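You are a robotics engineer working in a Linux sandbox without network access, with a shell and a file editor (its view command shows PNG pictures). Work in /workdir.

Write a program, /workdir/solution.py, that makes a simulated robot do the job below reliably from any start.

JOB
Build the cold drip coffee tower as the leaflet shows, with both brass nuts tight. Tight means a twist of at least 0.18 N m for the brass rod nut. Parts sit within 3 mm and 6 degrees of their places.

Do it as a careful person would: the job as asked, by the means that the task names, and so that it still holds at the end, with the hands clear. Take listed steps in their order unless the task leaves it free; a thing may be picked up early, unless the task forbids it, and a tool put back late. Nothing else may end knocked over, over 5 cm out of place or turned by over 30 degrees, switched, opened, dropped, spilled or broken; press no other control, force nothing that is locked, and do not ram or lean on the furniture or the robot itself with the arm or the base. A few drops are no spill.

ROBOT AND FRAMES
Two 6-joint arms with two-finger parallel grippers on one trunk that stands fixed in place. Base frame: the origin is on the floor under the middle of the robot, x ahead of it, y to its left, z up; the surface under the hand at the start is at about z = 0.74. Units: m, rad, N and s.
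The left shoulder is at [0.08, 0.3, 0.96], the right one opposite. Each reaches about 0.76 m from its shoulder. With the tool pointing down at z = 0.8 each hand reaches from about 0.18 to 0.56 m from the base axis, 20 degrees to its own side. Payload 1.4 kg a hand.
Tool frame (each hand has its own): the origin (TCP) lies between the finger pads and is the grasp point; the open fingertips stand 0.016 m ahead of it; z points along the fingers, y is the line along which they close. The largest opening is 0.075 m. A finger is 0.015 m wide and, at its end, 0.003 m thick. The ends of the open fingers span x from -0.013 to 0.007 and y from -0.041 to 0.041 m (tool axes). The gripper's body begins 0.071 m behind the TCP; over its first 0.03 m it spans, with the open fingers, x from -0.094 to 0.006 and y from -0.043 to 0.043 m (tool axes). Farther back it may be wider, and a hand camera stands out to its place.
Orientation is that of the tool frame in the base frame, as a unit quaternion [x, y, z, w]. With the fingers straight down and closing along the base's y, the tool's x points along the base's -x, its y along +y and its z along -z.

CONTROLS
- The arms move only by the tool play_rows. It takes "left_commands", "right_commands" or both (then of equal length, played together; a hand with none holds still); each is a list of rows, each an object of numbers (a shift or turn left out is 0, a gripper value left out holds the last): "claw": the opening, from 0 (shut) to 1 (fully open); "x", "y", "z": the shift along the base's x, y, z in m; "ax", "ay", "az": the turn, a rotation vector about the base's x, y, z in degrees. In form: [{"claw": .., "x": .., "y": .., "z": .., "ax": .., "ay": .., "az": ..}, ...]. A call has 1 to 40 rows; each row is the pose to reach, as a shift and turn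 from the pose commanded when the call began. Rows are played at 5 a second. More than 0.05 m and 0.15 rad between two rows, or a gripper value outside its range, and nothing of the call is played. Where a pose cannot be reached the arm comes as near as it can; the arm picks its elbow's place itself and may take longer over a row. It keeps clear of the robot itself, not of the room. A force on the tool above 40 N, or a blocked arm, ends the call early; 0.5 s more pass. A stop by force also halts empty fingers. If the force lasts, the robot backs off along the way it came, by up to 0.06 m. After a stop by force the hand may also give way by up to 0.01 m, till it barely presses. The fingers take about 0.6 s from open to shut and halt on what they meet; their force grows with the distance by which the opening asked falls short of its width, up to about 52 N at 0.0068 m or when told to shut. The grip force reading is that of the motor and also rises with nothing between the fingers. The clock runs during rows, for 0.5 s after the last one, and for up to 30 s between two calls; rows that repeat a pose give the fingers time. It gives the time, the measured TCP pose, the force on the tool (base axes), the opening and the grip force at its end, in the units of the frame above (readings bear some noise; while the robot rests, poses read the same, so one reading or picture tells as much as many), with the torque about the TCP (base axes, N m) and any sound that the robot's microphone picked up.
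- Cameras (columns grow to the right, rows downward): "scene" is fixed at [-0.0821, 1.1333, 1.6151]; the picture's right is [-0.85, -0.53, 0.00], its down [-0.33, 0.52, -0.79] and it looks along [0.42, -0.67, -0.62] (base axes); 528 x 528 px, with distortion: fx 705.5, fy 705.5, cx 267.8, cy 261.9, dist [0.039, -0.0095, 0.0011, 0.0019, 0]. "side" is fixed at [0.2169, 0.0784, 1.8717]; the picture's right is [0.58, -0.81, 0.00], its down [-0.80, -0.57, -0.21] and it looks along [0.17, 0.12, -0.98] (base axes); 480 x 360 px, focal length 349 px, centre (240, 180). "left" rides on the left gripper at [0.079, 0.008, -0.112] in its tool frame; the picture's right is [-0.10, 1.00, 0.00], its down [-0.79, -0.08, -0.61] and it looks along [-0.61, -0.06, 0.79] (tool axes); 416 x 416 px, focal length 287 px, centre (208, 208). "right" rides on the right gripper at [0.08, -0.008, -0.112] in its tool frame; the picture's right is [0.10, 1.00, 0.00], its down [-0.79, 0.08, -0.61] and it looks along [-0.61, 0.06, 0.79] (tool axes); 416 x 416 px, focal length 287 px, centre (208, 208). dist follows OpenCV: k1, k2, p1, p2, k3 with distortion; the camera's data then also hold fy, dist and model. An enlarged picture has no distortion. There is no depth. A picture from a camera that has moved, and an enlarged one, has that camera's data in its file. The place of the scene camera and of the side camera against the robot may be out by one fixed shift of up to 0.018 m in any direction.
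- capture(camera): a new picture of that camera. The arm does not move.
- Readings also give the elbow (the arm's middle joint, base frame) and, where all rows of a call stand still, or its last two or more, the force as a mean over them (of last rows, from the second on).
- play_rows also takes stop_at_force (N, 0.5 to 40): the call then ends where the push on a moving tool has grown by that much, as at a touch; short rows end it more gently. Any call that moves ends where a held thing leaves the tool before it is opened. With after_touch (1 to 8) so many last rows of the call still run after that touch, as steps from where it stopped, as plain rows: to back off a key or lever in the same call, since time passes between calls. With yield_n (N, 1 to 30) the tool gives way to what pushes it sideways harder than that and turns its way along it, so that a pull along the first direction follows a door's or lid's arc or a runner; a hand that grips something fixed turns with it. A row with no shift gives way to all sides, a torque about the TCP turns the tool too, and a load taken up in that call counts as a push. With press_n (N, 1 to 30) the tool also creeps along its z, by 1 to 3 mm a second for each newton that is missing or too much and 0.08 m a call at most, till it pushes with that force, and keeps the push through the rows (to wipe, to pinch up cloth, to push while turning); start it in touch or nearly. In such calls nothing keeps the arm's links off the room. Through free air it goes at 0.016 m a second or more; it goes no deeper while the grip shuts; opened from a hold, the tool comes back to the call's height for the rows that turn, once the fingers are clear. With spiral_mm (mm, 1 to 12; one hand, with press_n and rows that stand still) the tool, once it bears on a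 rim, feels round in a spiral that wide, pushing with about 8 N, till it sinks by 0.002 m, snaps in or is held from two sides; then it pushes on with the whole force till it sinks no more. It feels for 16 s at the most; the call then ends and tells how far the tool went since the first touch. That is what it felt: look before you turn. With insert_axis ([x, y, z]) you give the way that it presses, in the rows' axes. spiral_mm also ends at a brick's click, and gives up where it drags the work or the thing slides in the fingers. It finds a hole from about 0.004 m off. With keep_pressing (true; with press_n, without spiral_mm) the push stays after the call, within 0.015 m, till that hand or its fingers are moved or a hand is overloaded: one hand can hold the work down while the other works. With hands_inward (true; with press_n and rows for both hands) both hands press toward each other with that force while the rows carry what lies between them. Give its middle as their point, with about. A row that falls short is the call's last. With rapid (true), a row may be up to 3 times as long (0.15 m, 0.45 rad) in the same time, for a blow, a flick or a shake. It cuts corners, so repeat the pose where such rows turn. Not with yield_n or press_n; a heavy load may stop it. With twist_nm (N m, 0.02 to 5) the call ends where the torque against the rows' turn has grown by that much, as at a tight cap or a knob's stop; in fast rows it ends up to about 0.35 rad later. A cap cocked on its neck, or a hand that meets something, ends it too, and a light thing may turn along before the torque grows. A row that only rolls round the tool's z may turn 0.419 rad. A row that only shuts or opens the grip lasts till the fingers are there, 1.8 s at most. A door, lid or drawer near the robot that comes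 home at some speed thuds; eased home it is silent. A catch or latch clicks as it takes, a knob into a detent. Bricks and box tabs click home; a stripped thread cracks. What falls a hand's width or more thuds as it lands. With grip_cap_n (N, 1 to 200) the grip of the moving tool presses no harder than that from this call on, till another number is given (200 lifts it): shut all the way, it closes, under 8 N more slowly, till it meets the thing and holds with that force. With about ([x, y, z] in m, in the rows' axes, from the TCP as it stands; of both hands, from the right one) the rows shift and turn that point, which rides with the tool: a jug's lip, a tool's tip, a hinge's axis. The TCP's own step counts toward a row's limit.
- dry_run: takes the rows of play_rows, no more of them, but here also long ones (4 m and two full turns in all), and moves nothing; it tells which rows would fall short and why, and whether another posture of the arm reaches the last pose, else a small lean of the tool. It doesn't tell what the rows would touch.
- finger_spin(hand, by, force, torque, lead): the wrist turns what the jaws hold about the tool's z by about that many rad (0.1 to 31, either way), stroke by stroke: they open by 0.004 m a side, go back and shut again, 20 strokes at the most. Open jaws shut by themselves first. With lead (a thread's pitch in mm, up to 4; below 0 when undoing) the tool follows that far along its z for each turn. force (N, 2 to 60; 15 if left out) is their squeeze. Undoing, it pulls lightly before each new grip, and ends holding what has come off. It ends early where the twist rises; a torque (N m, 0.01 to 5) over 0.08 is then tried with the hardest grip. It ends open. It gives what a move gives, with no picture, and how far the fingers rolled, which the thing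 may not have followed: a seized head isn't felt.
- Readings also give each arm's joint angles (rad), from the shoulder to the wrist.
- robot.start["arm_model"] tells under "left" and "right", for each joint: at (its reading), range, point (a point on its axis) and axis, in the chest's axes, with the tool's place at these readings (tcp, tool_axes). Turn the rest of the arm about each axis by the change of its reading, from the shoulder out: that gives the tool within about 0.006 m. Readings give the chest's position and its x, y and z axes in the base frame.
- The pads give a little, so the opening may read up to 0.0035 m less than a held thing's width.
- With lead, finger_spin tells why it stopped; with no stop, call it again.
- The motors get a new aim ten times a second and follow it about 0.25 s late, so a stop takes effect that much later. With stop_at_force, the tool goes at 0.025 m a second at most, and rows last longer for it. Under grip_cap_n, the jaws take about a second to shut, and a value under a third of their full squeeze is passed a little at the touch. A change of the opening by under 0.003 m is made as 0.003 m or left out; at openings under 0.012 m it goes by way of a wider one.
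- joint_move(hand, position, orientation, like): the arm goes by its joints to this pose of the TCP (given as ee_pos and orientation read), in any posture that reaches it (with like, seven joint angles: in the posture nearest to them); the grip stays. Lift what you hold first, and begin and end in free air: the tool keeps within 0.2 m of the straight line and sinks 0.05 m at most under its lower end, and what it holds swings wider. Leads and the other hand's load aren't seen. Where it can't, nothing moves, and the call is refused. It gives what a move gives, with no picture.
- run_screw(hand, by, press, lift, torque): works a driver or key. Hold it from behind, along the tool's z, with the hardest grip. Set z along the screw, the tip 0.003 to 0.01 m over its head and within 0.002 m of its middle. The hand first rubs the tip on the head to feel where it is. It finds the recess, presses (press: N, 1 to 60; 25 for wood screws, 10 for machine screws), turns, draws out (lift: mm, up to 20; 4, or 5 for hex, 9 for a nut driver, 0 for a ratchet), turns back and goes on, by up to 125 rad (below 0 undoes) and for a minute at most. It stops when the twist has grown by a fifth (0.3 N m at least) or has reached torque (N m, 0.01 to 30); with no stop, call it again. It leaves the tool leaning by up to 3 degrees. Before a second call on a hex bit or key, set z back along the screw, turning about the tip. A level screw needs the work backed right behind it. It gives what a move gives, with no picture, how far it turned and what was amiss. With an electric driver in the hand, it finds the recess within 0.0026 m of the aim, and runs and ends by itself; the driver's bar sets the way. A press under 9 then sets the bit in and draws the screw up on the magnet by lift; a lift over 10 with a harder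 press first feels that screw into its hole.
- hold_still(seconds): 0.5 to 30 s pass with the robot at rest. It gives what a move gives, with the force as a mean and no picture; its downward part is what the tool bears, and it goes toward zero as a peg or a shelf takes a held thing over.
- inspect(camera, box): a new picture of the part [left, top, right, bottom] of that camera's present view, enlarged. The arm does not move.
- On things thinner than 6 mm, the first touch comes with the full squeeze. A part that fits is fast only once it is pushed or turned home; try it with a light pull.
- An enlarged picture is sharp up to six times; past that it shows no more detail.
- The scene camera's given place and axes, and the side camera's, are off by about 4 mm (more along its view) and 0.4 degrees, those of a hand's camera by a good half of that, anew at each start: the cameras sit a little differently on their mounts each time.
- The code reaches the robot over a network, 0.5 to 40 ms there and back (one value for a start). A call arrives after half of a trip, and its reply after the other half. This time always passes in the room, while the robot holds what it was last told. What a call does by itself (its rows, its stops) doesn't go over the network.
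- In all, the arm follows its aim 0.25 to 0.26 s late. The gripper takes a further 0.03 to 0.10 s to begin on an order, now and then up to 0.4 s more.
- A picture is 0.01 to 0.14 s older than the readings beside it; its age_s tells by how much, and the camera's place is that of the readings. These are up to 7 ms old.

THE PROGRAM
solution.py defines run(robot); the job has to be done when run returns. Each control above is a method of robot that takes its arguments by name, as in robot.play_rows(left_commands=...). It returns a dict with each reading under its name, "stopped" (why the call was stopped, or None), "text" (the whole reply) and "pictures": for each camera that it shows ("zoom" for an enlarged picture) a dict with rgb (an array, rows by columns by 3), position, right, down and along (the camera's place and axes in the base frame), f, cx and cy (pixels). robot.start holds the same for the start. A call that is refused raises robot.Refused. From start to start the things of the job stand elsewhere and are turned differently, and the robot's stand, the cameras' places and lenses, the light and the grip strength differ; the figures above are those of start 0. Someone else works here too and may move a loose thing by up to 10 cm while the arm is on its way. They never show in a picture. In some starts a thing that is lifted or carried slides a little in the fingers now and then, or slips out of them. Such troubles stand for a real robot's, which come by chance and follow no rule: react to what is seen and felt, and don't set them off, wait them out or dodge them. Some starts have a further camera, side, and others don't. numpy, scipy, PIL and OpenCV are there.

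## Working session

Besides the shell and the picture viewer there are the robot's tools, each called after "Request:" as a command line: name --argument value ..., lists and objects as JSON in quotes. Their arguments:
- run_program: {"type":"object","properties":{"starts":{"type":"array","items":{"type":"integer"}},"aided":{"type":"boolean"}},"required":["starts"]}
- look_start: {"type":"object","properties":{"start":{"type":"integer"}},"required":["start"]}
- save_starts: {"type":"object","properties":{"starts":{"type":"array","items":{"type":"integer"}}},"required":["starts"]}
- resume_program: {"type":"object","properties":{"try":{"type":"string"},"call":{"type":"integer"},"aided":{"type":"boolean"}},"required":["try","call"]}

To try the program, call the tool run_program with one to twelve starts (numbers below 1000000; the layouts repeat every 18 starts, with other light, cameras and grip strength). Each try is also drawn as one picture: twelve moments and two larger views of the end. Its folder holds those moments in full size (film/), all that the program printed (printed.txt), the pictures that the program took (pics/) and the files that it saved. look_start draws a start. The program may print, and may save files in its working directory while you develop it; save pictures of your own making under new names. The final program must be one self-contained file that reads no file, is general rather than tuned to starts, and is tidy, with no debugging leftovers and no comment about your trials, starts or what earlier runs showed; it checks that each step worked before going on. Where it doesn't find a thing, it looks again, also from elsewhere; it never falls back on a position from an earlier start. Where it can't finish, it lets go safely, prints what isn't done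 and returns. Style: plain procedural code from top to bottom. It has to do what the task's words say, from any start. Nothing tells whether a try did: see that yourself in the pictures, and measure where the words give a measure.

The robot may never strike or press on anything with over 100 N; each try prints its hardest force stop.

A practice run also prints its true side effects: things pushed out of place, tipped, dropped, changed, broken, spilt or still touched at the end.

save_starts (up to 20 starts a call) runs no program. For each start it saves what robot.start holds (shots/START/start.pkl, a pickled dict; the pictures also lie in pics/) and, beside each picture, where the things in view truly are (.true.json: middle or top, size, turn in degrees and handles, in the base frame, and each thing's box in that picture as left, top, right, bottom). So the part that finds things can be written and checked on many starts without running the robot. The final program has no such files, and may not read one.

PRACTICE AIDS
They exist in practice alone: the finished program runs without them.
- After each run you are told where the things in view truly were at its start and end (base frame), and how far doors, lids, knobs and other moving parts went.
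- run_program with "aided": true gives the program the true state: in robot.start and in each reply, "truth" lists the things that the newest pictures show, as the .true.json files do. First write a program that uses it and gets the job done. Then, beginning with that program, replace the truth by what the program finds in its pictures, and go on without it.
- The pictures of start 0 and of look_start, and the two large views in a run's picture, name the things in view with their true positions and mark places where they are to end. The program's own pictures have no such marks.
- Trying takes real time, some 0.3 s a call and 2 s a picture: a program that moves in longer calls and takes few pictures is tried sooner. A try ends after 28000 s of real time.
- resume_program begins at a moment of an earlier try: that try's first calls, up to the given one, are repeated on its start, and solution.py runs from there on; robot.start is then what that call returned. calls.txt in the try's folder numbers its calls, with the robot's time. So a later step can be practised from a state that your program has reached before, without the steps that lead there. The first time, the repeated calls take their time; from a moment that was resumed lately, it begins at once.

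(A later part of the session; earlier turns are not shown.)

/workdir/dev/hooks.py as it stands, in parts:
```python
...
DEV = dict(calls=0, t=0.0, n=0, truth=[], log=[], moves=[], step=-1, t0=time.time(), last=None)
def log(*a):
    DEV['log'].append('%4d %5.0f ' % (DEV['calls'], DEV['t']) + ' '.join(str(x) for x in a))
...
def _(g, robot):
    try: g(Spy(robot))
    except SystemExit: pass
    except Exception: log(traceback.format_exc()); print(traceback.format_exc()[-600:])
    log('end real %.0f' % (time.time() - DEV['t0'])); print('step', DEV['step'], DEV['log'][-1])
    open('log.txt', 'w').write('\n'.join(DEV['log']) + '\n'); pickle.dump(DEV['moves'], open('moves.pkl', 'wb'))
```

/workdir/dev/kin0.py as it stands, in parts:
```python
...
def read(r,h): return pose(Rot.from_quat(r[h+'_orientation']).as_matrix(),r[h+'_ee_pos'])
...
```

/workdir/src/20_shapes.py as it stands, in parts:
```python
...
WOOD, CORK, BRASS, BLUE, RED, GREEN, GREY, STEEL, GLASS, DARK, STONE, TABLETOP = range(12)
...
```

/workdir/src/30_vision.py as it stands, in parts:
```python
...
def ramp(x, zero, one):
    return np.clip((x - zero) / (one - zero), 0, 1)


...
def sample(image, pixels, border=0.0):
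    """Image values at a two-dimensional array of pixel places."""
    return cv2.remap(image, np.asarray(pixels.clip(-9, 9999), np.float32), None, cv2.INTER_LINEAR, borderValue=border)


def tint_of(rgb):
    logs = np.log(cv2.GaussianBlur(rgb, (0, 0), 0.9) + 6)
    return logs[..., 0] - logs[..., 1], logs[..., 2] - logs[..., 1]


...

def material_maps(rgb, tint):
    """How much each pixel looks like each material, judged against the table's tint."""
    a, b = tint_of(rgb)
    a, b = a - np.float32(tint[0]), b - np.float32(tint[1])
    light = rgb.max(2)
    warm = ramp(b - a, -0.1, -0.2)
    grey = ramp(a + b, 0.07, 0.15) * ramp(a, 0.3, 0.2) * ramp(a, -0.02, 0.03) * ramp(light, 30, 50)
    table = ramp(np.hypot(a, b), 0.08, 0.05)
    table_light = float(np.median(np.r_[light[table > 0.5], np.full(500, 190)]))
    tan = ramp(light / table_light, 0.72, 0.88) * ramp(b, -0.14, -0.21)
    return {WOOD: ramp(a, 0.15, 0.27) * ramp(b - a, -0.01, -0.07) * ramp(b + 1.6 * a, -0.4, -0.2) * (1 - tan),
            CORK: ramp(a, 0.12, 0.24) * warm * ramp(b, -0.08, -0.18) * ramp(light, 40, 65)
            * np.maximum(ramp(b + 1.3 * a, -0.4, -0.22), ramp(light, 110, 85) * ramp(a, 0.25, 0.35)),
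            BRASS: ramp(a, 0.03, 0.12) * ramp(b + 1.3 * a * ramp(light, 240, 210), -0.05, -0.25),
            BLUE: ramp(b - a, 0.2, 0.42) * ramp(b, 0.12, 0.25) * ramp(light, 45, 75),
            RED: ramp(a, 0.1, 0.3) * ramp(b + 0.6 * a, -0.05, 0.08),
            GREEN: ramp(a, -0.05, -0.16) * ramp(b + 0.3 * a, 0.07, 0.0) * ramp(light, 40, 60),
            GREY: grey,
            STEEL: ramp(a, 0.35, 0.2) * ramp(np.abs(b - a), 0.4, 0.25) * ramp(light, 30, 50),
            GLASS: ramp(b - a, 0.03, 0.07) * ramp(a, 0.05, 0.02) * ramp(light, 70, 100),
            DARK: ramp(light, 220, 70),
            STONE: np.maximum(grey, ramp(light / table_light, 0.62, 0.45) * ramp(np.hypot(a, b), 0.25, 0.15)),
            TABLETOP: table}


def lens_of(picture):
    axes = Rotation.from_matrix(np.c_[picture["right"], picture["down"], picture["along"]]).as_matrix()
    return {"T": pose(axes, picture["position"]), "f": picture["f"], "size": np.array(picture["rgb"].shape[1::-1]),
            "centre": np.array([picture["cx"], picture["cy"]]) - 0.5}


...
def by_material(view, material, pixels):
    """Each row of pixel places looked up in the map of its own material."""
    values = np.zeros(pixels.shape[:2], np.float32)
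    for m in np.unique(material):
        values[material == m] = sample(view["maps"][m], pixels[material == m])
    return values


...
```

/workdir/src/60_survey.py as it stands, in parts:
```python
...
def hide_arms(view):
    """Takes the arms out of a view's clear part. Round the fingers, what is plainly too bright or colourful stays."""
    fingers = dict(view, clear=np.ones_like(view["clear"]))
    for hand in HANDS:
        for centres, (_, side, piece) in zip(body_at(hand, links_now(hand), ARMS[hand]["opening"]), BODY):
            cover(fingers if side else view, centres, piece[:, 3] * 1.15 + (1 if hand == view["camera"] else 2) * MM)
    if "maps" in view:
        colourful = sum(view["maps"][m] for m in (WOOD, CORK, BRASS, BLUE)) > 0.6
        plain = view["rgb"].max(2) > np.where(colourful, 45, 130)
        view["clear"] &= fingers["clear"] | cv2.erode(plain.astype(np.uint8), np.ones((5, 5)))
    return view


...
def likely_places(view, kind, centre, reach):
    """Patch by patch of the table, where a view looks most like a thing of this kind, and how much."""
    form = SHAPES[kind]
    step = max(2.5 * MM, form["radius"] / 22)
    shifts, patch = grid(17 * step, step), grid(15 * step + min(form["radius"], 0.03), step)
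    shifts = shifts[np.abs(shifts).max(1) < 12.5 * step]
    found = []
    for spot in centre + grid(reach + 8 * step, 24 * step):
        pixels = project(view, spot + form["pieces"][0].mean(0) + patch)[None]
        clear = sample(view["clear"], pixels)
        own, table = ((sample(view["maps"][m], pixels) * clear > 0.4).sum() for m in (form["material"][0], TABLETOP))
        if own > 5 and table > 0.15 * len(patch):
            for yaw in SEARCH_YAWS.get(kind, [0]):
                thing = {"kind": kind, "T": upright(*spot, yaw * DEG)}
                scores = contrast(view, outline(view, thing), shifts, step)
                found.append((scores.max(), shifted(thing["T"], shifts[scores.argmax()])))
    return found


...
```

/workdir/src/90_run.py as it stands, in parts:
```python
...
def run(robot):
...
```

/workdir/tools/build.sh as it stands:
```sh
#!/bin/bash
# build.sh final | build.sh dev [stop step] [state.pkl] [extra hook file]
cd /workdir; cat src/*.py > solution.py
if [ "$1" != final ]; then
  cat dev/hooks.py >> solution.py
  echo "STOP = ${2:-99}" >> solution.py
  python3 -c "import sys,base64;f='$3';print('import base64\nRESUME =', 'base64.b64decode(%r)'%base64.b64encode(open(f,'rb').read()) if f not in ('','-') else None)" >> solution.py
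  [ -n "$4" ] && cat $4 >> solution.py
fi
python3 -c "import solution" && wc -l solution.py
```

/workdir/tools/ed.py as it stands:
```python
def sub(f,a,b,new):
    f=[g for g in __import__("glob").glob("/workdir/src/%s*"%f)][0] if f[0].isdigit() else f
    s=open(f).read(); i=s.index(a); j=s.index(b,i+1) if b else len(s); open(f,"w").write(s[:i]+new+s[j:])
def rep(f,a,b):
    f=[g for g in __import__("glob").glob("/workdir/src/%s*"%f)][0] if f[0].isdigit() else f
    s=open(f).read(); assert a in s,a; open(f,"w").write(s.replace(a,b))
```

Request:
run_program --starts '[1,5,6,7,9,11,14,15,16,17]' --aided true

```text
start 1: the simulator could not run this start; take another

start 5: the program ran to its end; ended at 283 s after 101 calls; force stops 0; side effects: ct mat is still touched; picture: runs/017_start5/film.png
truly, at the start (base frame, m): cork mat middle [0.524, 0.28, 0.744], turned -141.0 degrees; red banded beaker middle [0.275, 0.206, 0.772], turned 77.0 degrees; long wooden spindle middle [0.493, 0.598, 0.784], turned 0.0 degrees; short wooden spindle middle [0.367, 0.37, 0.771], turned -127.0 degrees; wooden yoke middle [0.389, 0.495, 0.745], turned -100.0 degrees; long wooden spindle middle [0.524, 0.054, 0.784], turned -37.0 degrees; short wooden spindle middle [0.601, -0.166, 0.771], turned 19.0 degrees; wooden yoke middle [0.354, -0.016, 0.745], turned 134.0 degrees; green banded grounds cup middle [0.491, 0.481, 0.768], turned -126.0 degrees; blue banded water flask middle [0.446, 0.678, 0.783], turned 20.0 degrees; steel stem sieve middle [0.22, 0.123, 0.761], turned -119.0 degrees; white drip spreader middle [0.494, -0.096, 0.747], turned 10.0 degrees; blue drip valve middle [0.589, -0.066, 0.792], turned -9.0 degrees; wooden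 flask lid middle [0.299, 0.65, 0.747], turned -133.0 degrees; brass rod nut middle [0.216, 0.521, 0.748], turned 107.0 degrees; brass rod nut middle [0.507, 0.139, 0.748], turned -95.0 degrees
truly, at the end (base frame, m): cork mat middle [0.408, 0.209, 0.772], turned -115.0 degrees; red banded beaker middle [0.275, 0.206, 0.772], turned 77.0 degrees; long wooden spindle middle [0.493, 0.598, 0.784], turned 0.0 degrees; short wooden spindle middle [0.367, 0.37, 0.771], turned -127.0 degrees; wooden yoke middle [0.389, 0.495, 0.745], turned -100.0 degrees; long wooden spindle middle [0.524, 0.054, 0.784], turned -37.0 degrees; short wooden spindle middle [0.601, -0.166, 0.771], turned 19.0 degrees; wooden yoke middle [0.354, -0.016, 0.745], turned 134.0 degrees; green banded grounds cup middle [0.491, 0.481, 0.768], turned -126.0 degrees; blue banded water flask middle [0.446, 0.678, 0.783], turned 20.0 degrees; steel stem sieve middle [0.22, 0.123, 0.761], turned -119.0 degrees; white drip spreader middle [0.494, -0.096, 0.747], turned 10.0 degrees; blue drip valve middle [0.589, -0.066, 0.792], turned -9.0 degrees; wooden flask lid middle [0.299, 0.65, 0.747], turned -133.0 degrees; brass rod nut middle [0.216, 0.521, 0.748], turned 107.0 degrees; brass rod nut middle [0.507, 0.139, 0.748], turned -95.0 degrees
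*k)
                                      ~^^^^^^^^^^^^
  File "solution.py", line 2095, in _
    r = g(*a, **k)
  File "solution.py", line 1753, in put
    goal = line_up(robot, hand, place, turned, attempt)
  File "solution.py", line 2025, in <lambda>
    globals()[name] = lambda *a, **k: f(g, *a, **k)
                                      ~^^^^^^^^^^^^
  File "solution.py", line 2100, in _
    elif not r or _name not in ('travel', 'line_up', 'look_at'): log(_name, bool(r))
             ^
ValueError: The truth value of an array with more than one element is ambiguous. Use a.any() or a.all()

step 0  101   282 end real 1039

start 6: the program ran to its end; ended at 287 s after 103 calls; force stops 0; side effects: ct mat is still touched; picture: runs/017_start6/film.png
truly, at the start (base frame, m): cork mat middle [0.286, 0.266, 0.744], turned 84.0 degrees; red banded beaker middle [0.359, -0.247, 0.772], turned -51.0 degrees; long wooden spindle middle [0.599, 0.326, 0.784], turned 32.0 degrees; short wooden spindle middle [0.718, 0.444, 0.771], turned -35.0 degrees; wooden yoke middle [0.455, 0.447, 0.745], turned -117.0 degrees; long wooden spindle middle [0.567, -0.339, 0.784], turned -66.0 degrees; short wooden spindle middle [0.505, -0.31, 0.771], turned 166.0 degrees; wooden yoke middle [0.468, -0.143, 0.745], turned -85.0 degrees; green banded grounds cup middle [0.254, 0.383, 0.768], turned 168.0 degrees; blue banded water flask middle [0.574, 0.154, 0.783], turned -90.0 degrees; steel stem sieve middle [0.314, 0.136, 0.761], turned 174.0 degrees; white drip spreader middle [0.297, -0.015, 0.747], turned 27.0 degrees; blue drip valve middle [0.557, -0.175, 0.792], turned 40.0 degrees; wooden flask lid middle [0.462, 0.229, 0.747], turned 77.0 degrees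; brass rod nut middle [0.371, 0.169, 0.748], turned 95.0 degrees; brass rod nut middle [0.334, 0.348, 0.748], turned 160.0 degrees
truly, at the end (base frame, m): cork mat middle [0.456, 0.058, 0.771], turned 96.0 degrees; red banded beaker middle [0.359, -0.247, 0.772], turned -51.0 degrees; long wooden spindle middle [0.599, 0.326, 0.784], turned 32.0 degrees; short wooden spindle middle [0.718, 0.444, 0.771], turned -35.0 degrees; wooden yoke middle [0.455, 0.447, 0.745], turned -117.0 degrees; long wooden spindle middle [0.567, -0.339, 0.784], turned -66.0 degrees; short wooden spindle middle [0.505, -0.31, 0.771], turned 166.0 degrees; wooden yoke middle [0.468, -0.143, 0.745], turned -85.0 degrees; green banded grounds cup middle [0.254, 0.383, 0.768], turned 168.0 degrees; blue banded water flask middle [0.574, 0.154, 0.783], turned -90.0 degrees; steel stem sieve middle [0.314, 0.136, 0.761], turned 174.0 degrees; white drip spreader middle [0.297, -0.015, 0.747], turned 27.0 degrees; blue drip valve middle [0.557, -0.175, 0.792], turned 40.0 degrees; wooden flask lid middle [0.462, 0.229, 0.747], turned 77.0 degrees; brass rod nut middle [0.371, 0.169, 0.748], turned 95.0 degrees; brass rod nut middle [0.334, 0.348, 0.748], turned 160.0 degrees
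*k)
                                      ~^^^^^^^^^^^^
  File "solution.py", line 2095, in _
    r = g(*a, **k)
  File "solution.py", line 1753, in put
    goal = line_up(robot, hand, place, turned, attempt)
  File "solution.py", line 2025, in <lambda>
    globals()[name] = lambda *a, **k: f(g, *a, **k)
                                      ~^^^^^^^^^^^^
  File "solution.py", line 2100, in _
    elif not r or _name not in ('travel', 'line_up', 'look_at'): log(_name, bool(r))
             ^
ValueError: The truth value of an array with more than one element is ambiguous. Use a.any() or a.all()

step 0  103   286 end real 1087

start 7: the program ran to its end; ended at 295 s after 107 calls; force stops 0; side effects: ct mat is still touched; picture: runs/017_start7/film.png
truly, at the start (base frame, m): cork mat middle [0.333, 0.036, 0.744], turned 135.0 degrees; red banded beaker middle [0.565, -0.21, 0.772], turned -136.0 degrees; long wooden spindle middle [0.618, 0.155, 0.784], turned -21.0 degrees; short wooden spindle middle [0.623, 0.468, 0.771], turned 143.0 degrees; wooden yoke middle [0.575, 0.326, 0.745], turned -60.0 degrees; long wooden spindle middle [0.625, 0.051, 0.784], turned 128.0 degrees; short wooden spindle middle [0.641, -0.368, 0.771], turned 137.0 degrees; wooden yoke middle [0.363, -0.107, 0.745], turned -42.0 degrees; green banded grounds cup middle [0.329, 0.32, 0.768], turned -85.0 degrees; blue banded water flask middle [0.351, 0.15, 0.783], turned 5.0 degrees; steel stem sieve middle [0.6, -0.081, 0.761], turned -40.0 degrees; white drip spreader middle [0.467, -0.24, 0.747], turned -5.0 degrees; blue drip valve middle [0.574, -0.306, 0.792], turned 47.0 degrees; wooden flask lid middle [0.421, 0.252, 0.747], turned -177.0 degrees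; brass rod nut middle [0.386, 0.431, 0.748], turned 43.0 degrees; brass rod nut middle [0.306, -0.255, 0.748], turned -43.0 degrees
truly, at the end (base frame, m): cork mat middle [0.506, 0.109, 0.771], turned 178.0 degrees; red banded beaker middle [0.565, -0.21, 0.772], turned -136.0 degrees; long wooden spindle middle [0.618, 0.155, 0.784], turned -21.0 degrees; short wooden spindle middle [0.623, 0.468, 0.771], turned 143.0 degrees; wooden yoke middle [0.575, 0.326, 0.745], turned -60.0 degrees; long wooden spindle middle [0.625, 0.051, 0.784], turned 128.0 degrees; short wooden spindle middle [0.641, -0.368, 0.771], turned 137.0 degrees; wooden yoke middle [0.363, -0.107, 0.745], turned -42.0 degrees; green banded grounds cup middle [0.329, 0.32, 0.768], turned -85.0 degrees; blue banded water flask middle [0.351, 0.15, 0.783], turned 5.0 degrees; steel stem sieve middle [0.6, -0.081, 0.761], turned -40.0 degrees; white drip spreader middle [0.467, -0.24, 0.747], turned -5.0 degrees; blue drip valve middle [0.574, -0.306, 0.792], turned 47.0 degrees; wooden flask lid middle [0.421, 0.252, 0.747], turned -177.0 degrees; brass rod nut middle [0.386, 0.431, 0.748], turned 43.0 degrees; brass rod nut middle [0.306, -0.255, 0.748], turned -43.0 degrees
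*k)
                                      ~^^^^^^^^^^^^
  File "solution.py", line 2095, in _
    r = g(*a, **k)
  File "solution.py", line 1753, in put
    goal = line_up(robot, hand, place, turned, attempt)
  File "solution.py", line 2025, in <lambda>
    globals()[name] = lambda *a, **k: f(g, *a, **k)
                                      ~^^^^^^^^^^^^
  File "solution.py", line 2100, in _
    elif not r or _name not in ('travel', 'line_up', 'look_at'): log(_name, bool(r))
             ^
ValueError: The truth value of an array with more than one element is ambiguous. Use a.any() or a.all()

step 0  107   294 end real 1092

start 9: the program did not end by itself; ended at 35 s after 32 calls; force stops 0; side effects: none; picture: runs/017_start9/film.png
truly, at the start (base frame, m): cork mat middle [0.268, 0.229, 0.744], turned 127.0 degrees; red banded beaker middle [0.558, -0.328, 0.772], turned 78.0 degrees; long wooden spindle middle [0.417, 0.332, 0.784], turned -72.0 degrees; short wooden spindle middle [0.531, 0.403, 0.771], turned 48.0 degrees; wooden yoke middle [0.411, 0.199, 0.745], turned -75.0 degrees; long wooden spindle middle [0.522, -0.175, 0.784], turned 39.0 degrees; short wooden spindle middle [0.344, -0.481, 0.771], turned 82.0 degrees; wooden yoke middle [0.399, -0.317, 0.745], turned 109.0 degrees; green banded grounds cup middle [0.271, 0.077, 0.768], turned -116.0 degrees; blue banded water flask middle [0.578, 0.334, 0.783], turned -2.0 degrees; steel stem sieve middle [0.525, -0.492, 0.761], turned 129.0 degrees; white drip spreader middle [0.271, -0.233, 0.747], turned -39.0 degrees; blue drip valve middle [0.578, -0.011, 0.792], turned 156.0 degrees; wooden flask lid middle [0.779, 0.215, 0.747], turned 58.0 degrees; brass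 rod nut middle [0.37, -0.191, 0.748], turned 167.0 degrees; brass rod nut middle [0.583, -0.203, 0.748], turned -158.0 degrees
truly, at the end (base frame, m): cork mat middle [0.268, 0.229, 0.744], turned 127.0 degrees; red banded beaker middle [0.558, -0.328, 0.772], turned 78.0 degrees; long wooden spindle middle [0.417, 0.332, 0.784], turned -72.0 degrees; short wooden spindle middle [0.531, 0.403, 0.771], turned 48.0 degrees; wooden yoke middle [0.411, 0.199, 0.745], turned -75.0 degrees; long wooden spindle middle [0.522, -0.175, 0.784], turned 39.0 degrees; short wooden spindle middle [0.344, -0.481, 0.771], turned 82.0 degrees; wooden yoke middle [0.399, -0.317, 0.745], turned 109.0 degrees; green banded grounds cup middle [0.271, 0.077, 0.768], turned -116.0 degrees; blue banded water flask middle [0.578, 0.334, 0.783], turned -2.0 degrees; steel stem sieve middle [0.525, -0.492, 0.761], turned 129.0 degrees; white drip spreader middle [0.271, -0.233, 0.747], turned -39.0 degrees; blue drip valve middle [0.578, -0.011, 0.792], turned 156.0 degrees; wooden flask lid middle [0.779, 0.215, 0.747], turned 58.0 degrees; brass rod nut middle [0.37, -0.191, 0.748], turned 167.0 degrees; brass rod nut middle [0.583, -0.203, 0.748], turned -158.0 degrees

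start 11: the simulator could not run this start; take another

start 14: the program ran to its end; ended at 277 s after 106 calls; force stops 0; side effects: ct mat is still touched; picture: runs/017_start14/film.png
truly, at the start (base frame, m): cork mat middle [0.362, 0.116, 0.744], turned 126.0 degrees; red banded beaker middle [0.589, -0.051, 0.772], turned -153.0 degrees; long wooden spindle middle [0.369, 0.337, 0.784], turned -155.0 degrees; short wooden spindle middle [0.464, 0.357, 0.771], turned 17.0 degrees; wooden yoke middle [0.5, 0.203, 0.745], turned -83.0 degrees; long wooden spindle middle [0.346, -0.295, 0.784], turned 2.0 degrees; short wooden spindle middle [0.433, -0.324, 0.771], turned -67.0 degrees; wooden yoke middle [0.487, -0.472, 0.745], turned -103.0 degrees; green banded grounds cup middle [0.344, 0.24, 0.768], turned -160.0 degrees; blue banded water flask middle [0.614, 0.25, 0.783], turned -153.0 degrees; steel stem sieve middle [0.461, -0.222, 0.761], turned -111.0 degrees; white drip spreader middle [0.292, -0.217, 0.747], turned -77.0 degrees; blue drip valve middle [0.514, -0.292, 0.792], turned 5.0 degrees; wooden flask lid middle [0.58, 0.043, 0.747], turned -32.0 degrees; brass rod nut middle [0.386, -0.239, 0.748], turned -132.0 degrees; brass rod nut middle [0.543, -0.234, 0.748], turned -35.0 degrees
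truly, at the end (base frame, m): cork mat middle [0.457, -0.039, 0.774], turned 71.0 degrees; red banded beaker middle [0.589, -0.051, 0.772], turned -153.0 degrees; long wooden spindle middle [0.369, 0.337, 0.784], turned -155.0 degrees; short wooden spindle middle [0.464, 0.357, 0.771], turned 17.0 degrees; wooden yoke middle [0.5, 0.203, 0.745], turned -83.0 degrees; long wooden spindle middle [0.346, -0.295, 0.784], turned 2.0 degrees; short wooden spindle middle [0.433, -0.324, 0.771], turned -67.0 degrees; wooden yoke middle [0.487, -0.472, 0.745], turned -103.0 degrees; green banded grounds cup middle [0.344, 0.24, 0.768], turned -160.0 degrees; blue banded water flask middle [0.614, 0.25, 0.783], turned -153.0 degrees; steel stem sieve middle [0.461, -0.222, 0.761], turned -111.0 degrees; white drip spreader middle [0.292, -0.217, 0.747], turned -77.0 degrees; blue drip valve middle [0.514, -0.292, 0.792], turned 5.0 degrees; wooden flask lid middle [0.58, 0.043, 0.747], turned -32.0 degrees; brass rod nut middle [0.386, -0.239, 0.748], turned -132.0 degrees; brass rod nut middle [0.543, -0.234, 0.748], turned -35.0 degrees
*k)
                                      ~^^^^^^^^^^^^
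  File "solution.py", line 2095, in _
    r = g(*a, **k)
  File "solution.py", line 1753, in put
    goal = line_up(robot, hand, place, turned, attempt)
  File "solution.py", line 2025, in <lambda>
    globals()[name] = lambda *a, **k: f(g, *a, **k)
                                      ~^^^^^^^^^^^^
  File "solution.py", line 2100, in _
    elif not r or _name not in ('travel', 'line_up', 'look_at'): log(_name, bool(r))
             ^
ValueError: The truth value of an array with more than one element is ambiguous. Use a.any() or a.all()

step 0  106   275 end real 1098

start 15: the simulator could not run this start; take another

start 16: the simulator could not run this start; take another

start 17: the program ran to its end; ended at 281 s after 98 calls; force stops 0; side effects: ct mat is still touched; picture: runs/017_start17/film.png
truly, at the start (base frame, m): cork mat middle [0.262, -0.058, 0.744], turned 57.0 degrees; red banded beaker middle [0.312, -0.517, 0.772], turned -81.0 degrees; long wooden spindle middle [0.524, 0.028, 0.784], turned -34.0 degrees; short wooden spindle middle [0.767, 0.141, 0.771], turned -174.0 degrees; wooden yoke middle [0.424, 0.068, 0.745], turned -94.0 degrees; long wooden spindle middle [0.635, -0.262, 0.784], turned 98.0 degrees; short wooden spindle middle [0.488, -0.435, 0.771], turned 35.0 degrees; wooden yoke middle [0.579, -0.594, 0.745], turned 57.0 degrees; green banded grounds cup middle [0.395, 0.287, 0.768], turned -109.0 degrees; blue banded water flask middle [0.621, 0.067, 0.783], turned 75.0 degrees; steel stem sieve middle [0.357, -0.25, 0.761], turned -59.0 degrees; white drip spreader middle [0.397, -0.463, 0.747], turned -2.0 degrees; blue drip valve middle [0.585, -0.079, 0.792], turned -19.0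 degrees; wooden flask lid middle [0.499, 0.286, 0.747], turned -93.0 degrees; brass rod nut middle [0.373, -0.385, 0.748], turned -132.0 degrees; brass rod nut middle [0.548, -0.218, 0.748], turned 55.0 degrees
truly, at the end (base frame, m): cork mat middle [0.457, -0.14, 0.773], turned -3.0 degrees; red banded beaker middle [0.312, -0.517, 0.772], turned -81.0 degrees; long wooden spindle middle [0.524, 0.028, 0.784], turned -34.0 degrees; short wooden spindle middle [0.767, 0.141, 0.771], turned -174.0 degrees; wooden yoke middle [0.424, 0.068, 0.745], turned -94.0 degrees; long wooden spindle middle [0.635, -0.262, 0.784], turned 98.0 degrees; short wooden spindle middle [0.488, -0.435, 0.771], turned 35.0 degrees; wooden yoke middle [0.579, -0.594, 0.745], turned 57.0 degrees; green banded grounds cup middle [0.395, 0.287, 0.768], turned -109.0 degrees; blue banded water flask middle [0.621, 0.067, 0.783], turned 75.0 degrees; steel stem sieve middle [0.357, -0.25, 0.761], turned -59.0 degrees; white drip spreader middle [0.397, -0.463, 0.747], turned -2.0 degrees; blue drip valve middle [0.585, -0.079, 0.792], turned -19.0 degrees; wooden flask lid middle [0.499, 0.286, 0.747], turned -93.0 degrees; brass rod nut middle [0.373, -0.385, 0.748], turned -132.0 degrees; brass rod nut middle [0.548, -0.218, 0.748], turned 55.0 degrees
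*k)
                                      ~^^^^^^^^^^^^
  File "solution.py", line 2095, in _
    r = g(*a, **k)
  File "solution.py", line 1753, in put
    goal = line_up(robot, hand, place, turned, attempt)
  File "solution.py", line 2025, in <lambda>
    globals()[name] = lambda *a, **k: f(g, *a, **k)
                                      ~^^^^^^^^^^^^
  File "solution.py", line 2100, in _
    elif not r or _name not in ('travel', 'line_up', 'look_at'): log(_name, bool(r))
             ^
ValueError: The truth value of an array with more than one element is ambiguous. Use a.any() or a.all()

step 0   98   280 end real 1111
```

```bash
cd /workdir; free -m; cat /sys/fs/cgroup/memory.max /sys/fs/cgroup/memory.peak /sys/fs/cgroup/memory.events 2>/dev/null; ls runs/017_start9 runs/017_start1 2>&1 | head -20; cat runs/017_start9/printed.txt | tail -5; grep -h 'stock before' runs/017_start{5,6}/log.txt runs/016_start5/log.txt | awk '{print $1,$2,$NF}' | tr '\n' ';'; df -h /workdir | tail -1; uptime; dmesg 2>/dev/null | tail -5
```

```text
               total        used        free      shared  buff/cache   available
Mem:            3984         361        3558          13         291        3623
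Swap:              0           0           0
runs/017_start1:
pics
printed.txt
solution.py

runs/017_start9:
calls.txt
film
film.png
pics
printed.txt
solution.py
60 126 842;76 206 928;60 126 878;75 206 965;60 88 200;76 161 307;/dev/vda        252G  3.6G   78G   5% /
 08:53:44 up  9:24,  0 users,  load average: 0.44, 6.01, 7.99
```

```bash
cd /workdir && grep -n 'maps"\]' src/*.py | cut -c1-190; cat > /tmp/e.py <<'E'
exec(open('/workdir/tools/ed.py').read())
rep('/workdir/dev/hooks.py',"        r = g(*a, **k)\n        if _name == 'plan_placing':","        r = g(*a, **k)\n        if _name == 'line_up':\n            if r is None: log(_name, False)\n        elif _name == 'plan_placing':")
rep('/workdir/dev/hooks.py',"print(traceback.format_exc()[-600:])","print(traceback.format_exc()[-150:])")
rep('30','    return {WOOD: ramp','    maps = {WOOD: ramp')
rep('30','''            TABLETOP: table}
''','''            TABLETOP: table}
    return {material: cv2.convertScaleAbs(share, alpha=255) for material, share in maps.items()}
''')
rep('30','"""How much each pixel looks like each material, judged','"""How much each pixel looks like each material, from 0 to 255, judged')
rep('30','sample(view["maps"][m], pixels[material == m])','sample(view["maps"][m], pixels[material == m]) * np.float32(1 / 255)')
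rep('60','sum(view["maps"][m] for m in (WOOD, CORK, BRASS, BLUE)) > 0.6','sum(view["maps"][m] // 4 for m in (WOOD, CORK, BRASS, BLUE)) > 38')
rep('60','* clear > 0.4)','* clear > 100)')
E
python3 /tmp/e.py; cat > /tmp/a.py <<'E'
import cProfile,pstats,resource,sys
sys.argv=['x','017_start5']
cProfile.run(open('tools/surveytest.py').read(),'/tmp/prof')
print(resource.getrusage(0).ru_maxrss/1e3,resource.getrusage(0).ru_utime,resource.getrusage(0).ru_stime)
pstats.Stats('/tmp/prof').sort_stats('tottime').print_stats(7)
E
python3 /tmp/a.py | cut -c1-150 | grep -v '^$'; env | grep -i thread
```

```text
src/30_vision.py:153:        values[material == m] = sample(view["maps"][m], pixels[material == m])
src/60_survey.py:28:        colourful = sum(view["maps"][m] for m in (WOOD, CORK, BRASS, BLUE)) > 0.6
src/60_survey.py:80:        own, table = ((sample(view["maps"][m], pixels) * clear > 0.4).sum() for m in (form["material"][0], TABLETOP))
017_start5 was miss [] bad [] yaw [91.4]
   18 of 18 miss [] bad [] yaw [91.6] 30s beak 0.49
434.052 33.404332 0.5984349999999999
Sun Jan  3 08:54:27 2027    /tmp/prof
         6806969 function calls (6622050 primitive calls) in 33.379 seconds
   Ordered by: internal time
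   List reduced from 2352 to 7 due to restriction <7>
   ncalls  tottime  percall  cumtime  percall filename:lineno(function)
   105839    4.024    0.000    4.024    0.000 {remap}
     8046    3.583    0.000    5.873    0.001 /workdir/src/30_vision.py:150(by_material)
   211766    2.971    0.000    2.971    0.000 {method 'reduce' of 'numpy.ufunc' objects}
       17    2.477    0.146    8.032    0.472 /workdir/src/30_vision.py:325(aim_view)
    35893    1.933    0.000    5.645    0.000 /workdir/src/30_vision.py:113(crossed)
    43264    1.931    0.000    1.931    0.000 /workdir/src/30_vision.py:10(project)
```

```bash
cd /workdir && cat > /tmp/e.py <<'E'
exec(open('/workdir/tools/ed.py').read())
sub('30','def material_maps(','    warm =','''def material_shares(a, b, light, table_light):
    """How much each pixel looks like each material, from 0 to 255. a, b: its red and blue against the table's."""
''')
sub('30','    table = ramp(np.hypot','    tan =','')
rep('30','TABLETOP: table}','TABLETOP: ramp(np.hypot(a, b), 0.08, 0.05)}')
rep('30','def lens_of(','''def material_maps(rgb, tint):
    a, b = (part - np.float32(table) for part, table in zip(tint_of(rgb), tint))
    light = rgb.max(2)
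    table_light = float(np.median(np.r_[light[np.hypot(a, b) < 0.065], np.full(500, 190)]))
    strips = [material_shares(*strip, table_light) for strip in zip(*(np.array_split(x, 8) for x in (a, b, light)))]
    return {material: np.vstack([strip[material] for strip in strips]) for material in strips[0]}


def lens_of(''')
rep('/workdir/dev/hooks.py',"    log('end real %.0f' % (time.time() - DEV['t0']))","    import resource; log('end real %.0f cpu %.0f mem %.0f' % (time.time() - DEV['t0'], time.process_time(), resource.getrusage(0).ru_maxrss / 1e3))")
E
python3 /tmp/e.py; python3 /tmp/a.py | head -3; tools/build.sh dev
```

```text
017_start5 was miss [] bad [] yaw [91.4]
   18 of 18 miss [] bad [] yaw [91.6] 26s beak 0.49
425.796 29.311883 0.44815
2143 solution.py
```

Request:
run_program --starts '[1,9,11,14,15,17]' --aided true

```text
start 1: the program ran to its end; ended at 460 s after 240 calls; force stops 0; side effects: none; picture: runs/018_start1/film.png
truly, at the start (base frame, m): cork mat middle [0.338, -0.002, 0.744], turned -73.0 degrees; red banded beaker middle [0.508, -0.578, 0.772], turned -11.0 degrees; long wooden spindle middle [0.629, 0.201, 0.784], turned -93.0 degrees; short wooden spindle middle [0.491, 0.235, 0.771], turned 106.0 degrees; wooden yoke middle [0.543, 0.064, 0.745], turned -78.0 degrees; long wooden spindle middle [0.786, -0.529, 0.784], turned -64.0 degrees; short wooden spindle middle [0.59, -0.482, 0.771], turned -74.0 degrees; wooden yoke middle [0.391, -0.327, 0.745], turned -158.0 degrees; green banded grounds cup middle [0.413, 0.125, 0.768], turned 120.0 degrees; blue banded water flask middle [0.689, 0.15, 0.783], turned -176.0 degrees; steel stem sieve middle [0.553, -0.289, 0.761], turned -153.0 degrees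; white drip spreader middle [0.615, -0.41, 0.747], turned -120.0 degrees; blue drip valve middle [0.417, -0.617, 0.792], turned 126.0 degrees; wooden flask lid middle [0.32, 0.24, 0.747], turned 85.0 degrees; brass rod nut middle [0.592, -0.091, 0.748], turned 45.0 degrees; brass rod nut middle [0.427, 0.0, 0.748], turned -1.0 degrees
truly, at the end (base frame, m): cork mat middle [0.505, -0.141, 0.764], turned -121.0 degrees; red banded beaker middle [0.504, -0.139, 0.801], turned 20.0 degrees; long wooden spindle middle [0.505, -0.07, 0.804], turned -156.0 degrees; short wooden spindle middle [0.491, 0.235, 0.771], turned 106.0 degrees; wooden yoke middle [0.543, 0.064, 0.745], turned -78.0 degrees; long wooden spindle middle [0.786, -0.529, 0.784], turned -64.0 degrees; short wooden spindle middle [0.59, -0.482, 0.771], turned -74.0 degrees; wooden yoke middle [0.391, -0.327, 0.745], turned -158.0 degrees; green banded grounds cup middle [0.413, 0.125, 0.768], turned 120.0 degrees; blue banded water flask middle [0.689, 0.15, 0.783], turned -176.0 degrees; steel stem sieve middle [0.553, -0.289, 0.761], turned -153.0 degrees; white drip spreader middle [0.615, -0.41, 0.747], turned -120.0 degrees; blue drip valve middle [0.417, -0.617, 0.792], turned 126.0 degrees; wooden flask lid middle [0.32, 0.24, 0.747], turned 85.0 degrees; brass rod nut middle [0.476, -0.412, 0.748], turned 5.0 degrees; brass rod nut middle [0.427, 0.0, 0.748], turned -1.0 degrees
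Not done: long, yoke, cup, sieve, spreader, short, short, yoke, nut, nut, flask, valve, lid
step 3  240   460 end real 778 cpu 143 mem 331

start 9: the program ran to its end; ended at 295 s after 166 calls; force stops 0; side effects: none; picture: runs/018_start9/film.png
truly, at the start (base frame, m): cork mat middle [0.268, 0.229, 0.744], turned 127.0 degrees; red banded beaker middle [0.558, -0.328, 0.772], turned 78.0 degrees; long wooden spindle middle [0.417, 0.332, 0.784], turned -72.0 degrees; short wooden spindle middle [0.531, 0.403, 0.771], turned 48.0 degrees; wooden yoke middle [0.411, 0.199, 0.745], turned -75.0 degrees; long wooden spindle middle [0.522, -0.175, 0.784], turned 39.0 degrees; short wooden spindle middle [0.344, -0.481, 0.771], turned 82.0 degrees; wooden yoke middle [0.399, -0.317, 0.745], turned 109.0 degrees; green banded grounds cup middle [0.271, 0.077, 0.768], turned -116.0 degrees; blue banded water flask middle [0.578, 0.334, 0.783], turned -2.0 degrees; steel stem sieve middle [0.525, -0.492, 0.761], turned 129.0 degrees; white drip spreader middle [0.271, -0.233, 0.747], turned -39.0 degrees; blue drip valve middle [0.578, -0.011, 0.792], turned 156.0 degrees; wooden flask lid middle [0.779, 0.215, 0.747], turned 58.0 degrees; brass rod nut middle [0.37, -0.191, 0.748], turned 167.0 degrees; brass rod nut middle [0.583, -0.203, 0.748], turned -158.0 degrees
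truly, at the end (base frame, m): cork mat middle [0.275, 0.325, 0.744], turned 126.0 degrees; red banded beaker middle [0.558, -0.328, 0.772], turned 78.0 degrees; long wooden spindle middle [0.417, 0.332, 0.784], turned -72.0 degrees; short wooden spindle middle [0.531, 0.403, 0.771], turned 48.0 degrees; wooden yoke middle [0.411, 0.199, 0.745], turned -75.0 degrees; long wooden spindle middle [0.522, -0.175, 0.784], turned 39.0 degrees; short wooden spindle middle [0.344, -0.481, 0.771], turned 82.0 degrees; wooden yoke middle [0.399, -0.317, 0.745], turned 109.0 degrees; green banded grounds cup middle [0.271, 0.077, 0.768], turned -116.0 degrees; blue banded water flask middle [0.578, 0.334, 0.783], turned -2.0 degrees; steel stem sieve middle [0.525, -0.492, 0.761], turned 129.0 degrees; white drip spreader middle [0.271, -0.233, 0.747], turned -39.0 degrees; blue drip valve middle [0.578, -0.011, 0.792], turned 156.0 degrees; wooden flask lid middle [0.779, 0.215, 0.747], turned 58.0 degrees; brass rod nut middle [0.37, -0.191, 0.748], turned 167.0 degrees; brass rod nut middle [0.583, -0.203, 0.748], turned -158.0 degrees
Not done: mat, beaker, long, long, yoke, cup, sieve, spreader, short, short, yoke, nut, nut, flask, valve, lid
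step 0  166   295 end real 528 cpu 86 mem 334

start 11: the program ran to its end; ended at 977 s after 592 calls; force stops 0; side effects: none; picture: runs/018_start11/film.png
truly, at the start (base frame, m): cork mat middle [0.323, -0.055, 0.744], turned -15.0 degrees; red banded beaker middle [0.268, -0.459, 0.772], turned 13.0 degrees; long wooden spindle middle [0.579, 0.208, 0.784], turned 99.0 degrees; short wooden spindle middle [0.586, 0.01, 0.771], turned -17.0 degrees; wooden yoke middle [0.469, 0.251, 0.745], turned 82.0 degrees; long wooden spindle middle [0.363, -0.311, 0.784], turned 19.0 degrees; short wooden spindle middle [0.675, -0.41, 0.771], turned 13.0 degrees; wooden yoke middle [0.622, -0.288, 0.745], turned -54.0 degrees; green banded grounds cup middle [0.275, -0.205, 0.768], turned -45.0 degrees; blue banded water flask middle [0.481, 0.075, 0.783], turned -113.0 degrees; steel stem sieve middle [0.438, -0.29, 0.761], turned -28.0 degrees; white drip spreader middle [0.405, -0.492, 0.747], turned 155.0 degrees; blue drip valve middle [0.519, -0.492, 0.792], turned 43.0 degrees; wooden flask lid middle [0.367, 0.39, 0.747], turned -123.0 degrees; brass rod nut middle [0.279, 0.132, 0.748], turned 47.0 degrees; brass rod nut middle [0.395, 0.111, 0.748], turned -68.0 degrees
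truly, at the end (base frame, m): cork mat middle [0.454, -0.09, 0.764], turned -58.0 degrees; red banded beaker middle [0.455, -0.089, 0.801], turned 60.0 degrees; long wooden spindle middle [0.454, -0.02, 0.804], turned 75.0 degrees; short wooden spindle middle [0.454, -0.02, 0.889], turned 8.0 degrees; wooden yoke middle [0.455, -0.09, 0.925], turned 90.0 degrees; long wooden spindle middle [0.455, -0.16, 0.804], turned 52.0 degrees; short wooden spindle middle [0.455, -0.16, 0.889], turned 41.0 degrees; wooden yoke middle [0.454, -0.091, 0.853], turned 90.0 degrees; green banded grounds cup middle [0.453, -0.091, 0.87], turned -11.0 degrees; blue banded water flask middle [0.481, 0.075, 0.783], turned -113.0 degrees; steel stem sieve middle [0.452, -0.091, 0.867], turned -6.0 degrees; white drip spreader middle [0.453, -0.092, 0.899], turned -152.0 degrees; blue drip valve middle [0.519, -0.492, 0.792], turned 43.0 degrees; wooden flask lid middle [0.367, 0.39, 0.747], turned -123.0 degrees; brass rod nut middle [0.455, -0.02, 0.945], turned -3.0 degrees; brass rod nut middle [0.395, 0.111, 0.748], turned -68.0 degrees
                  ~~~~~~~~~^^^^^^^^^^^^^^^^^^^^^^^^^^^^^^^^^^^^^^^^^^^^^^^^^
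TypeError: strain_at() missing 1 required positional argument: 'opening'

step 11  592   976 end real 1587 cpu 184 mem 334

start 14: the program ran to its end; ended at 1016 s after 626 calls; force stops 0; side effects: none; picture: runs/018_start14/film.png
truly, at the start (base frame, m): cork mat middle [0.362, 0.116, 0.744], turned 126.0 degrees; red banded beaker middle [0.589, -0.051, 0.772], turned -153.0 degrees; long wooden spindle middle [0.369, 0.337, 0.784], turned -155.0 degrees; short wooden spindle middle [0.464, 0.357, 0.771], turned 17.0 degrees; wooden yoke middle [0.5, 0.203, 0.745], turned -83.0 degrees; long wooden spindle middle [0.346, -0.295, 0.784], turned 2.0 degrees; short wooden spindle middle [0.433, -0.324, 0.771], turned -67.0 degrees; wooden yoke middle [0.487, -0.472, 0.745], turned -103.0 degrees; green banded grounds cup middle [0.344, 0.24, 0.768], turned -160.0 degrees; blue banded water flask middle [0.614, 0.25, 0.783], turned -153.0 degrees; steel stem sieve middle [0.461, -0.222, 0.761], turned -111.0 degrees; white drip spreader middle [0.292, -0.217, 0.747], turned -77.0 degrees; blue drip valve middle [0.514, -0.292, 0.792], turned 5.0 degrees; wooden flask lid middle [0.58, 0.043, 0.747], turned -32.0 degrees; brass rod nut middle [0.386, -0.239, 0.748], turned -132.0 degrees; brass rod nut middle [0.543, -0.234, 0.748], turned -35.0 degrees
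truly, at the end (base frame, m): cork mat middle [0.456, -0.04, 0.764], turned 71.0 degrees; red banded beaker middle [0.455, -0.04, 0.801], turned 157.0 degrees; long wooden spindle middle [0.454, 0.03, 0.804], turned -179.0 degrees; short wooden spindle middle [0.454, 0.03, 0.889], turned -25.0 degrees; wooden yoke middle [0.454, -0.039, 0.925], turned -90.0 degrees; long wooden spindle middle [0.454, -0.11, 0.804], turned 25.0 degrees; short wooden spindle middle [0.454, -0.11, 0.889], turned -45.0 degrees; wooden yoke middle [0.454, -0.04, 0.853], turned -90.0 degrees; green banded grounds cup middle [0.454, -0.041, 0.87], turned 140.0 degrees; blue banded water flask middle [0.614, 0.25, 0.783], turned -153.0 degrees; steel stem sieve middle [0.454, -0.041, 0.867], turned -94.0 degrees; white drip spreader middle [0.453, -0.041, 0.899], turned -53.0 degrees; blue drip valve middle [0.514, -0.292, 0.792], turned 5.0 degrees; wooden flask lid middle [0.58, 0.043, 0.747], turned -32.0 degrees; brass rod nut middle [0.386, -0.239, 0.748], turned -132.0 degrees; brass rod nut middle [0.455, 0.03, 0.945], turned 3.0 degrees
                  ~~~~~~~~~^^^^^^^^^^^^^^^^^^^^^^^^^^^^^^^^^^^^^^^^^^^^^^^^^
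TypeError: strain_at() missing 1 required positional argument: 'opening'

step 11  626  1016 end real 1586 cpu 195 mem 343

start 15: the program ran to its end; ended at 322 s after 134 calls; force stops 0; side effects: none; picture: runs/018_start15/film.png
truly, at the start (base frame, m): cork mat middle [0.77, 0.404, 0.744], turned -161.0 degrees; red banded beaker middle [0.677, -0.45, 0.772], turned -125.0 degrees; long wooden spindle middle [0.709, 0.175, 0.784], turned 0.0 degrees; short wooden spindle middle [0.535, 0.412, 0.771], turned 174.0 degrees; wooden yoke middle [0.593, 0.262, 0.745], turned 94.0 degrees; long wooden spindle middle [0.535, -0.334, 0.784], turned 172.0 degrees; short wooden spindle middle [0.46, -0.352, 0.771], turned 43.0 degrees; wooden yoke middle [0.643, -0.205, 0.745], turned 75.0 degrees; green banded grounds cup middle [0.485, -0.043, 0.768], turned -122.0 degrees; blue banded water flask middle [0.476, 0.093, 0.783], turned -175.0 degrees; steel stem sieve middle [0.472, -0.163, 0.761], turned -13.0 degrees; white drip spreader middle [0.473, -0.249, 0.747], turned 142.0 degrees; blue drip valve middle [0.567, -0.453, 0.792], turned 54.0 degrees; wooden flask lid middle [0.455, 0.281, 0.747], turned -123.0 degrees; brass rod nut middle [0.715, 0.119, 0.748], turned 5.0 degrees; brass rod nut middle [0.469, 0.167, 0.748], turned 84.0 degrees
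truly, at the end (base frame, m): cork mat middle [0.77, 0.404, 0.744], turned -161.0 degrees; red banded beaker middle [0.677, -0.45, 0.772], turned -125.0 degrees; long wooden spindle middle [0.709, 0.175, 0.784], turned 0.0 degrees; short wooden spindle middle [0.535, 0.412, 0.771], turned 174.0 degrees; wooden yoke middle [0.593, 0.262, 0.745], turned 94.0 degrees; long wooden spindle middle [0.535, -0.334, 0.784], turned 172.0 degrees; short wooden spindle middle [0.46, -0.352, 0.771], turned 43.0 degrees; wooden yoke middle [0.643, -0.205, 0.745], turned 75.0 degrees; green banded grounds cup middle [0.485, -0.043, 0.768], turned -122.0 degrees; blue banded water flask middle [0.476, 0.093, 0.783], turned -175.0 degrees; steel stem sieve middle [0.472, -0.163, 0.761], turned -13.0 degrees; white drip spreader middle [0.473, -0.249, 0.747], turned 142.0 degrees; blue drip valve middle [0.567, -0.453, 0.792], turned 54.0 degrees; wooden flask lid middle [0.455, 0.281, 0.747], turned -123.0 degrees; brass rod nut middle [0.715, 0.119, 0.748], turned 5.0 degrees; brass rod nut middle [0.469, 0.167, 0.748], turned 84.0 degrees
Nothing built. Not found: leaflet
step -1  134   322 end real 500 cpu 84 mem 434

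start 17: the program ran to its end; ended at 1068 s after 656 calls; force stops 0; side effects: none; picture: runs/018_start17/film.png
truly, at the start (base frame, m): cork mat middle [0.262, -0.058, 0.744], turned 57.0 degrees; red banded beaker middle [0.312, -0.517, 0.772], turned -81.0 degrees; long wooden spindle middle [0.524, 0.028, 0.784], turned -34.0 degrees; short wooden spindle middle [0.767, 0.141, 0.771], turned -174.0 degrees; wooden yoke middle [0.424, 0.068, 0.745], turned -94.0 degrees; long wooden spindle middle [0.635, -0.262, 0.784], turned 98.0 degrees; short wooden spindle middle [0.488, -0.435, 0.771], turned 35.0 degrees; wooden yoke middle [0.579, -0.594, 0.745], turned 57.0 degrees; green banded grounds cup middle [0.395, 0.287, 0.768], turned -109.0 degrees; blue banded water flask middle [0.621, 0.067, 0.783], turned 75.0 degrees; steel stem sieve middle [0.357, -0.25, 0.761], turned -59.0 degrees; white drip spreader middle [0.397, -0.463, 0.747], turned -2.0 degrees; blue drip valve middle [0.585, -0.079, 0.792], turned -19.0 degrees; wooden flask lid middle [0.499, 0.286, 0.747], turned -93.0 degrees; brass rod nut middle [0.373, -0.385, 0.748], turned -132.0 degrees; brass rod nut middle [0.548, -0.218, 0.748], turned 55.0 degrees
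truly, at the end (base frame, m): cork mat middle [0.456, -0.14, 0.764], turned -3.0 degrees; red banded beaker middle [0.459, -0.14, 0.801], turned -39.0 degrees; long wooden spindle middle [0.457, -0.069, 0.804], turned -46.0 degrees; short wooden spindle middle [0.457, -0.07, 0.889], turned -131.0 degrees; wooden yoke middle [0.456, -0.14, 0.853], turned -91.0 degrees; long wooden spindle middle [0.455, -0.21, 0.804], turned 122.0 degrees; short wooden spindle middle [0.455, -0.21, 0.889], turned 68.0 degrees; wooden yoke middle [0.456, -0.14, 0.925], turned 89.0 degrees; green banded grounds cup middle [0.455, -0.141, 0.87], turned -162.0 degrees; blue banded water flask middle [0.621, 0.067, 0.783], turned 75.0 degrees; steel stem sieve middle [0.454, -0.141, 0.867], turned -49.0 degrees; white drip spreader middle [0.454, -0.141, 0.899], turned 46.0 degrees; blue drip valve middle [0.585, -0.079, 0.792], turned -19.0 degrees; wooden flask lid middle [0.499, 0.286, 0.747], turned -93.0 degrees; brass rod nut middle [0.373, -0.385, 0.748], turned -132.0 degrees; brass rod nut middle [0.458, -0.07, 0.945], turned 21.0 degrees
                  ~~~~~~~~~^^^^^^^^^^^^^^^^^^^^^^^^^^^^^^^^^^^^^^^^^^^^^^^^^
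TypeError: strain_at() missing 1 required positional argument: 'opening'

step 11  656  1068 end real 1719 cpu 213 mem 335
```

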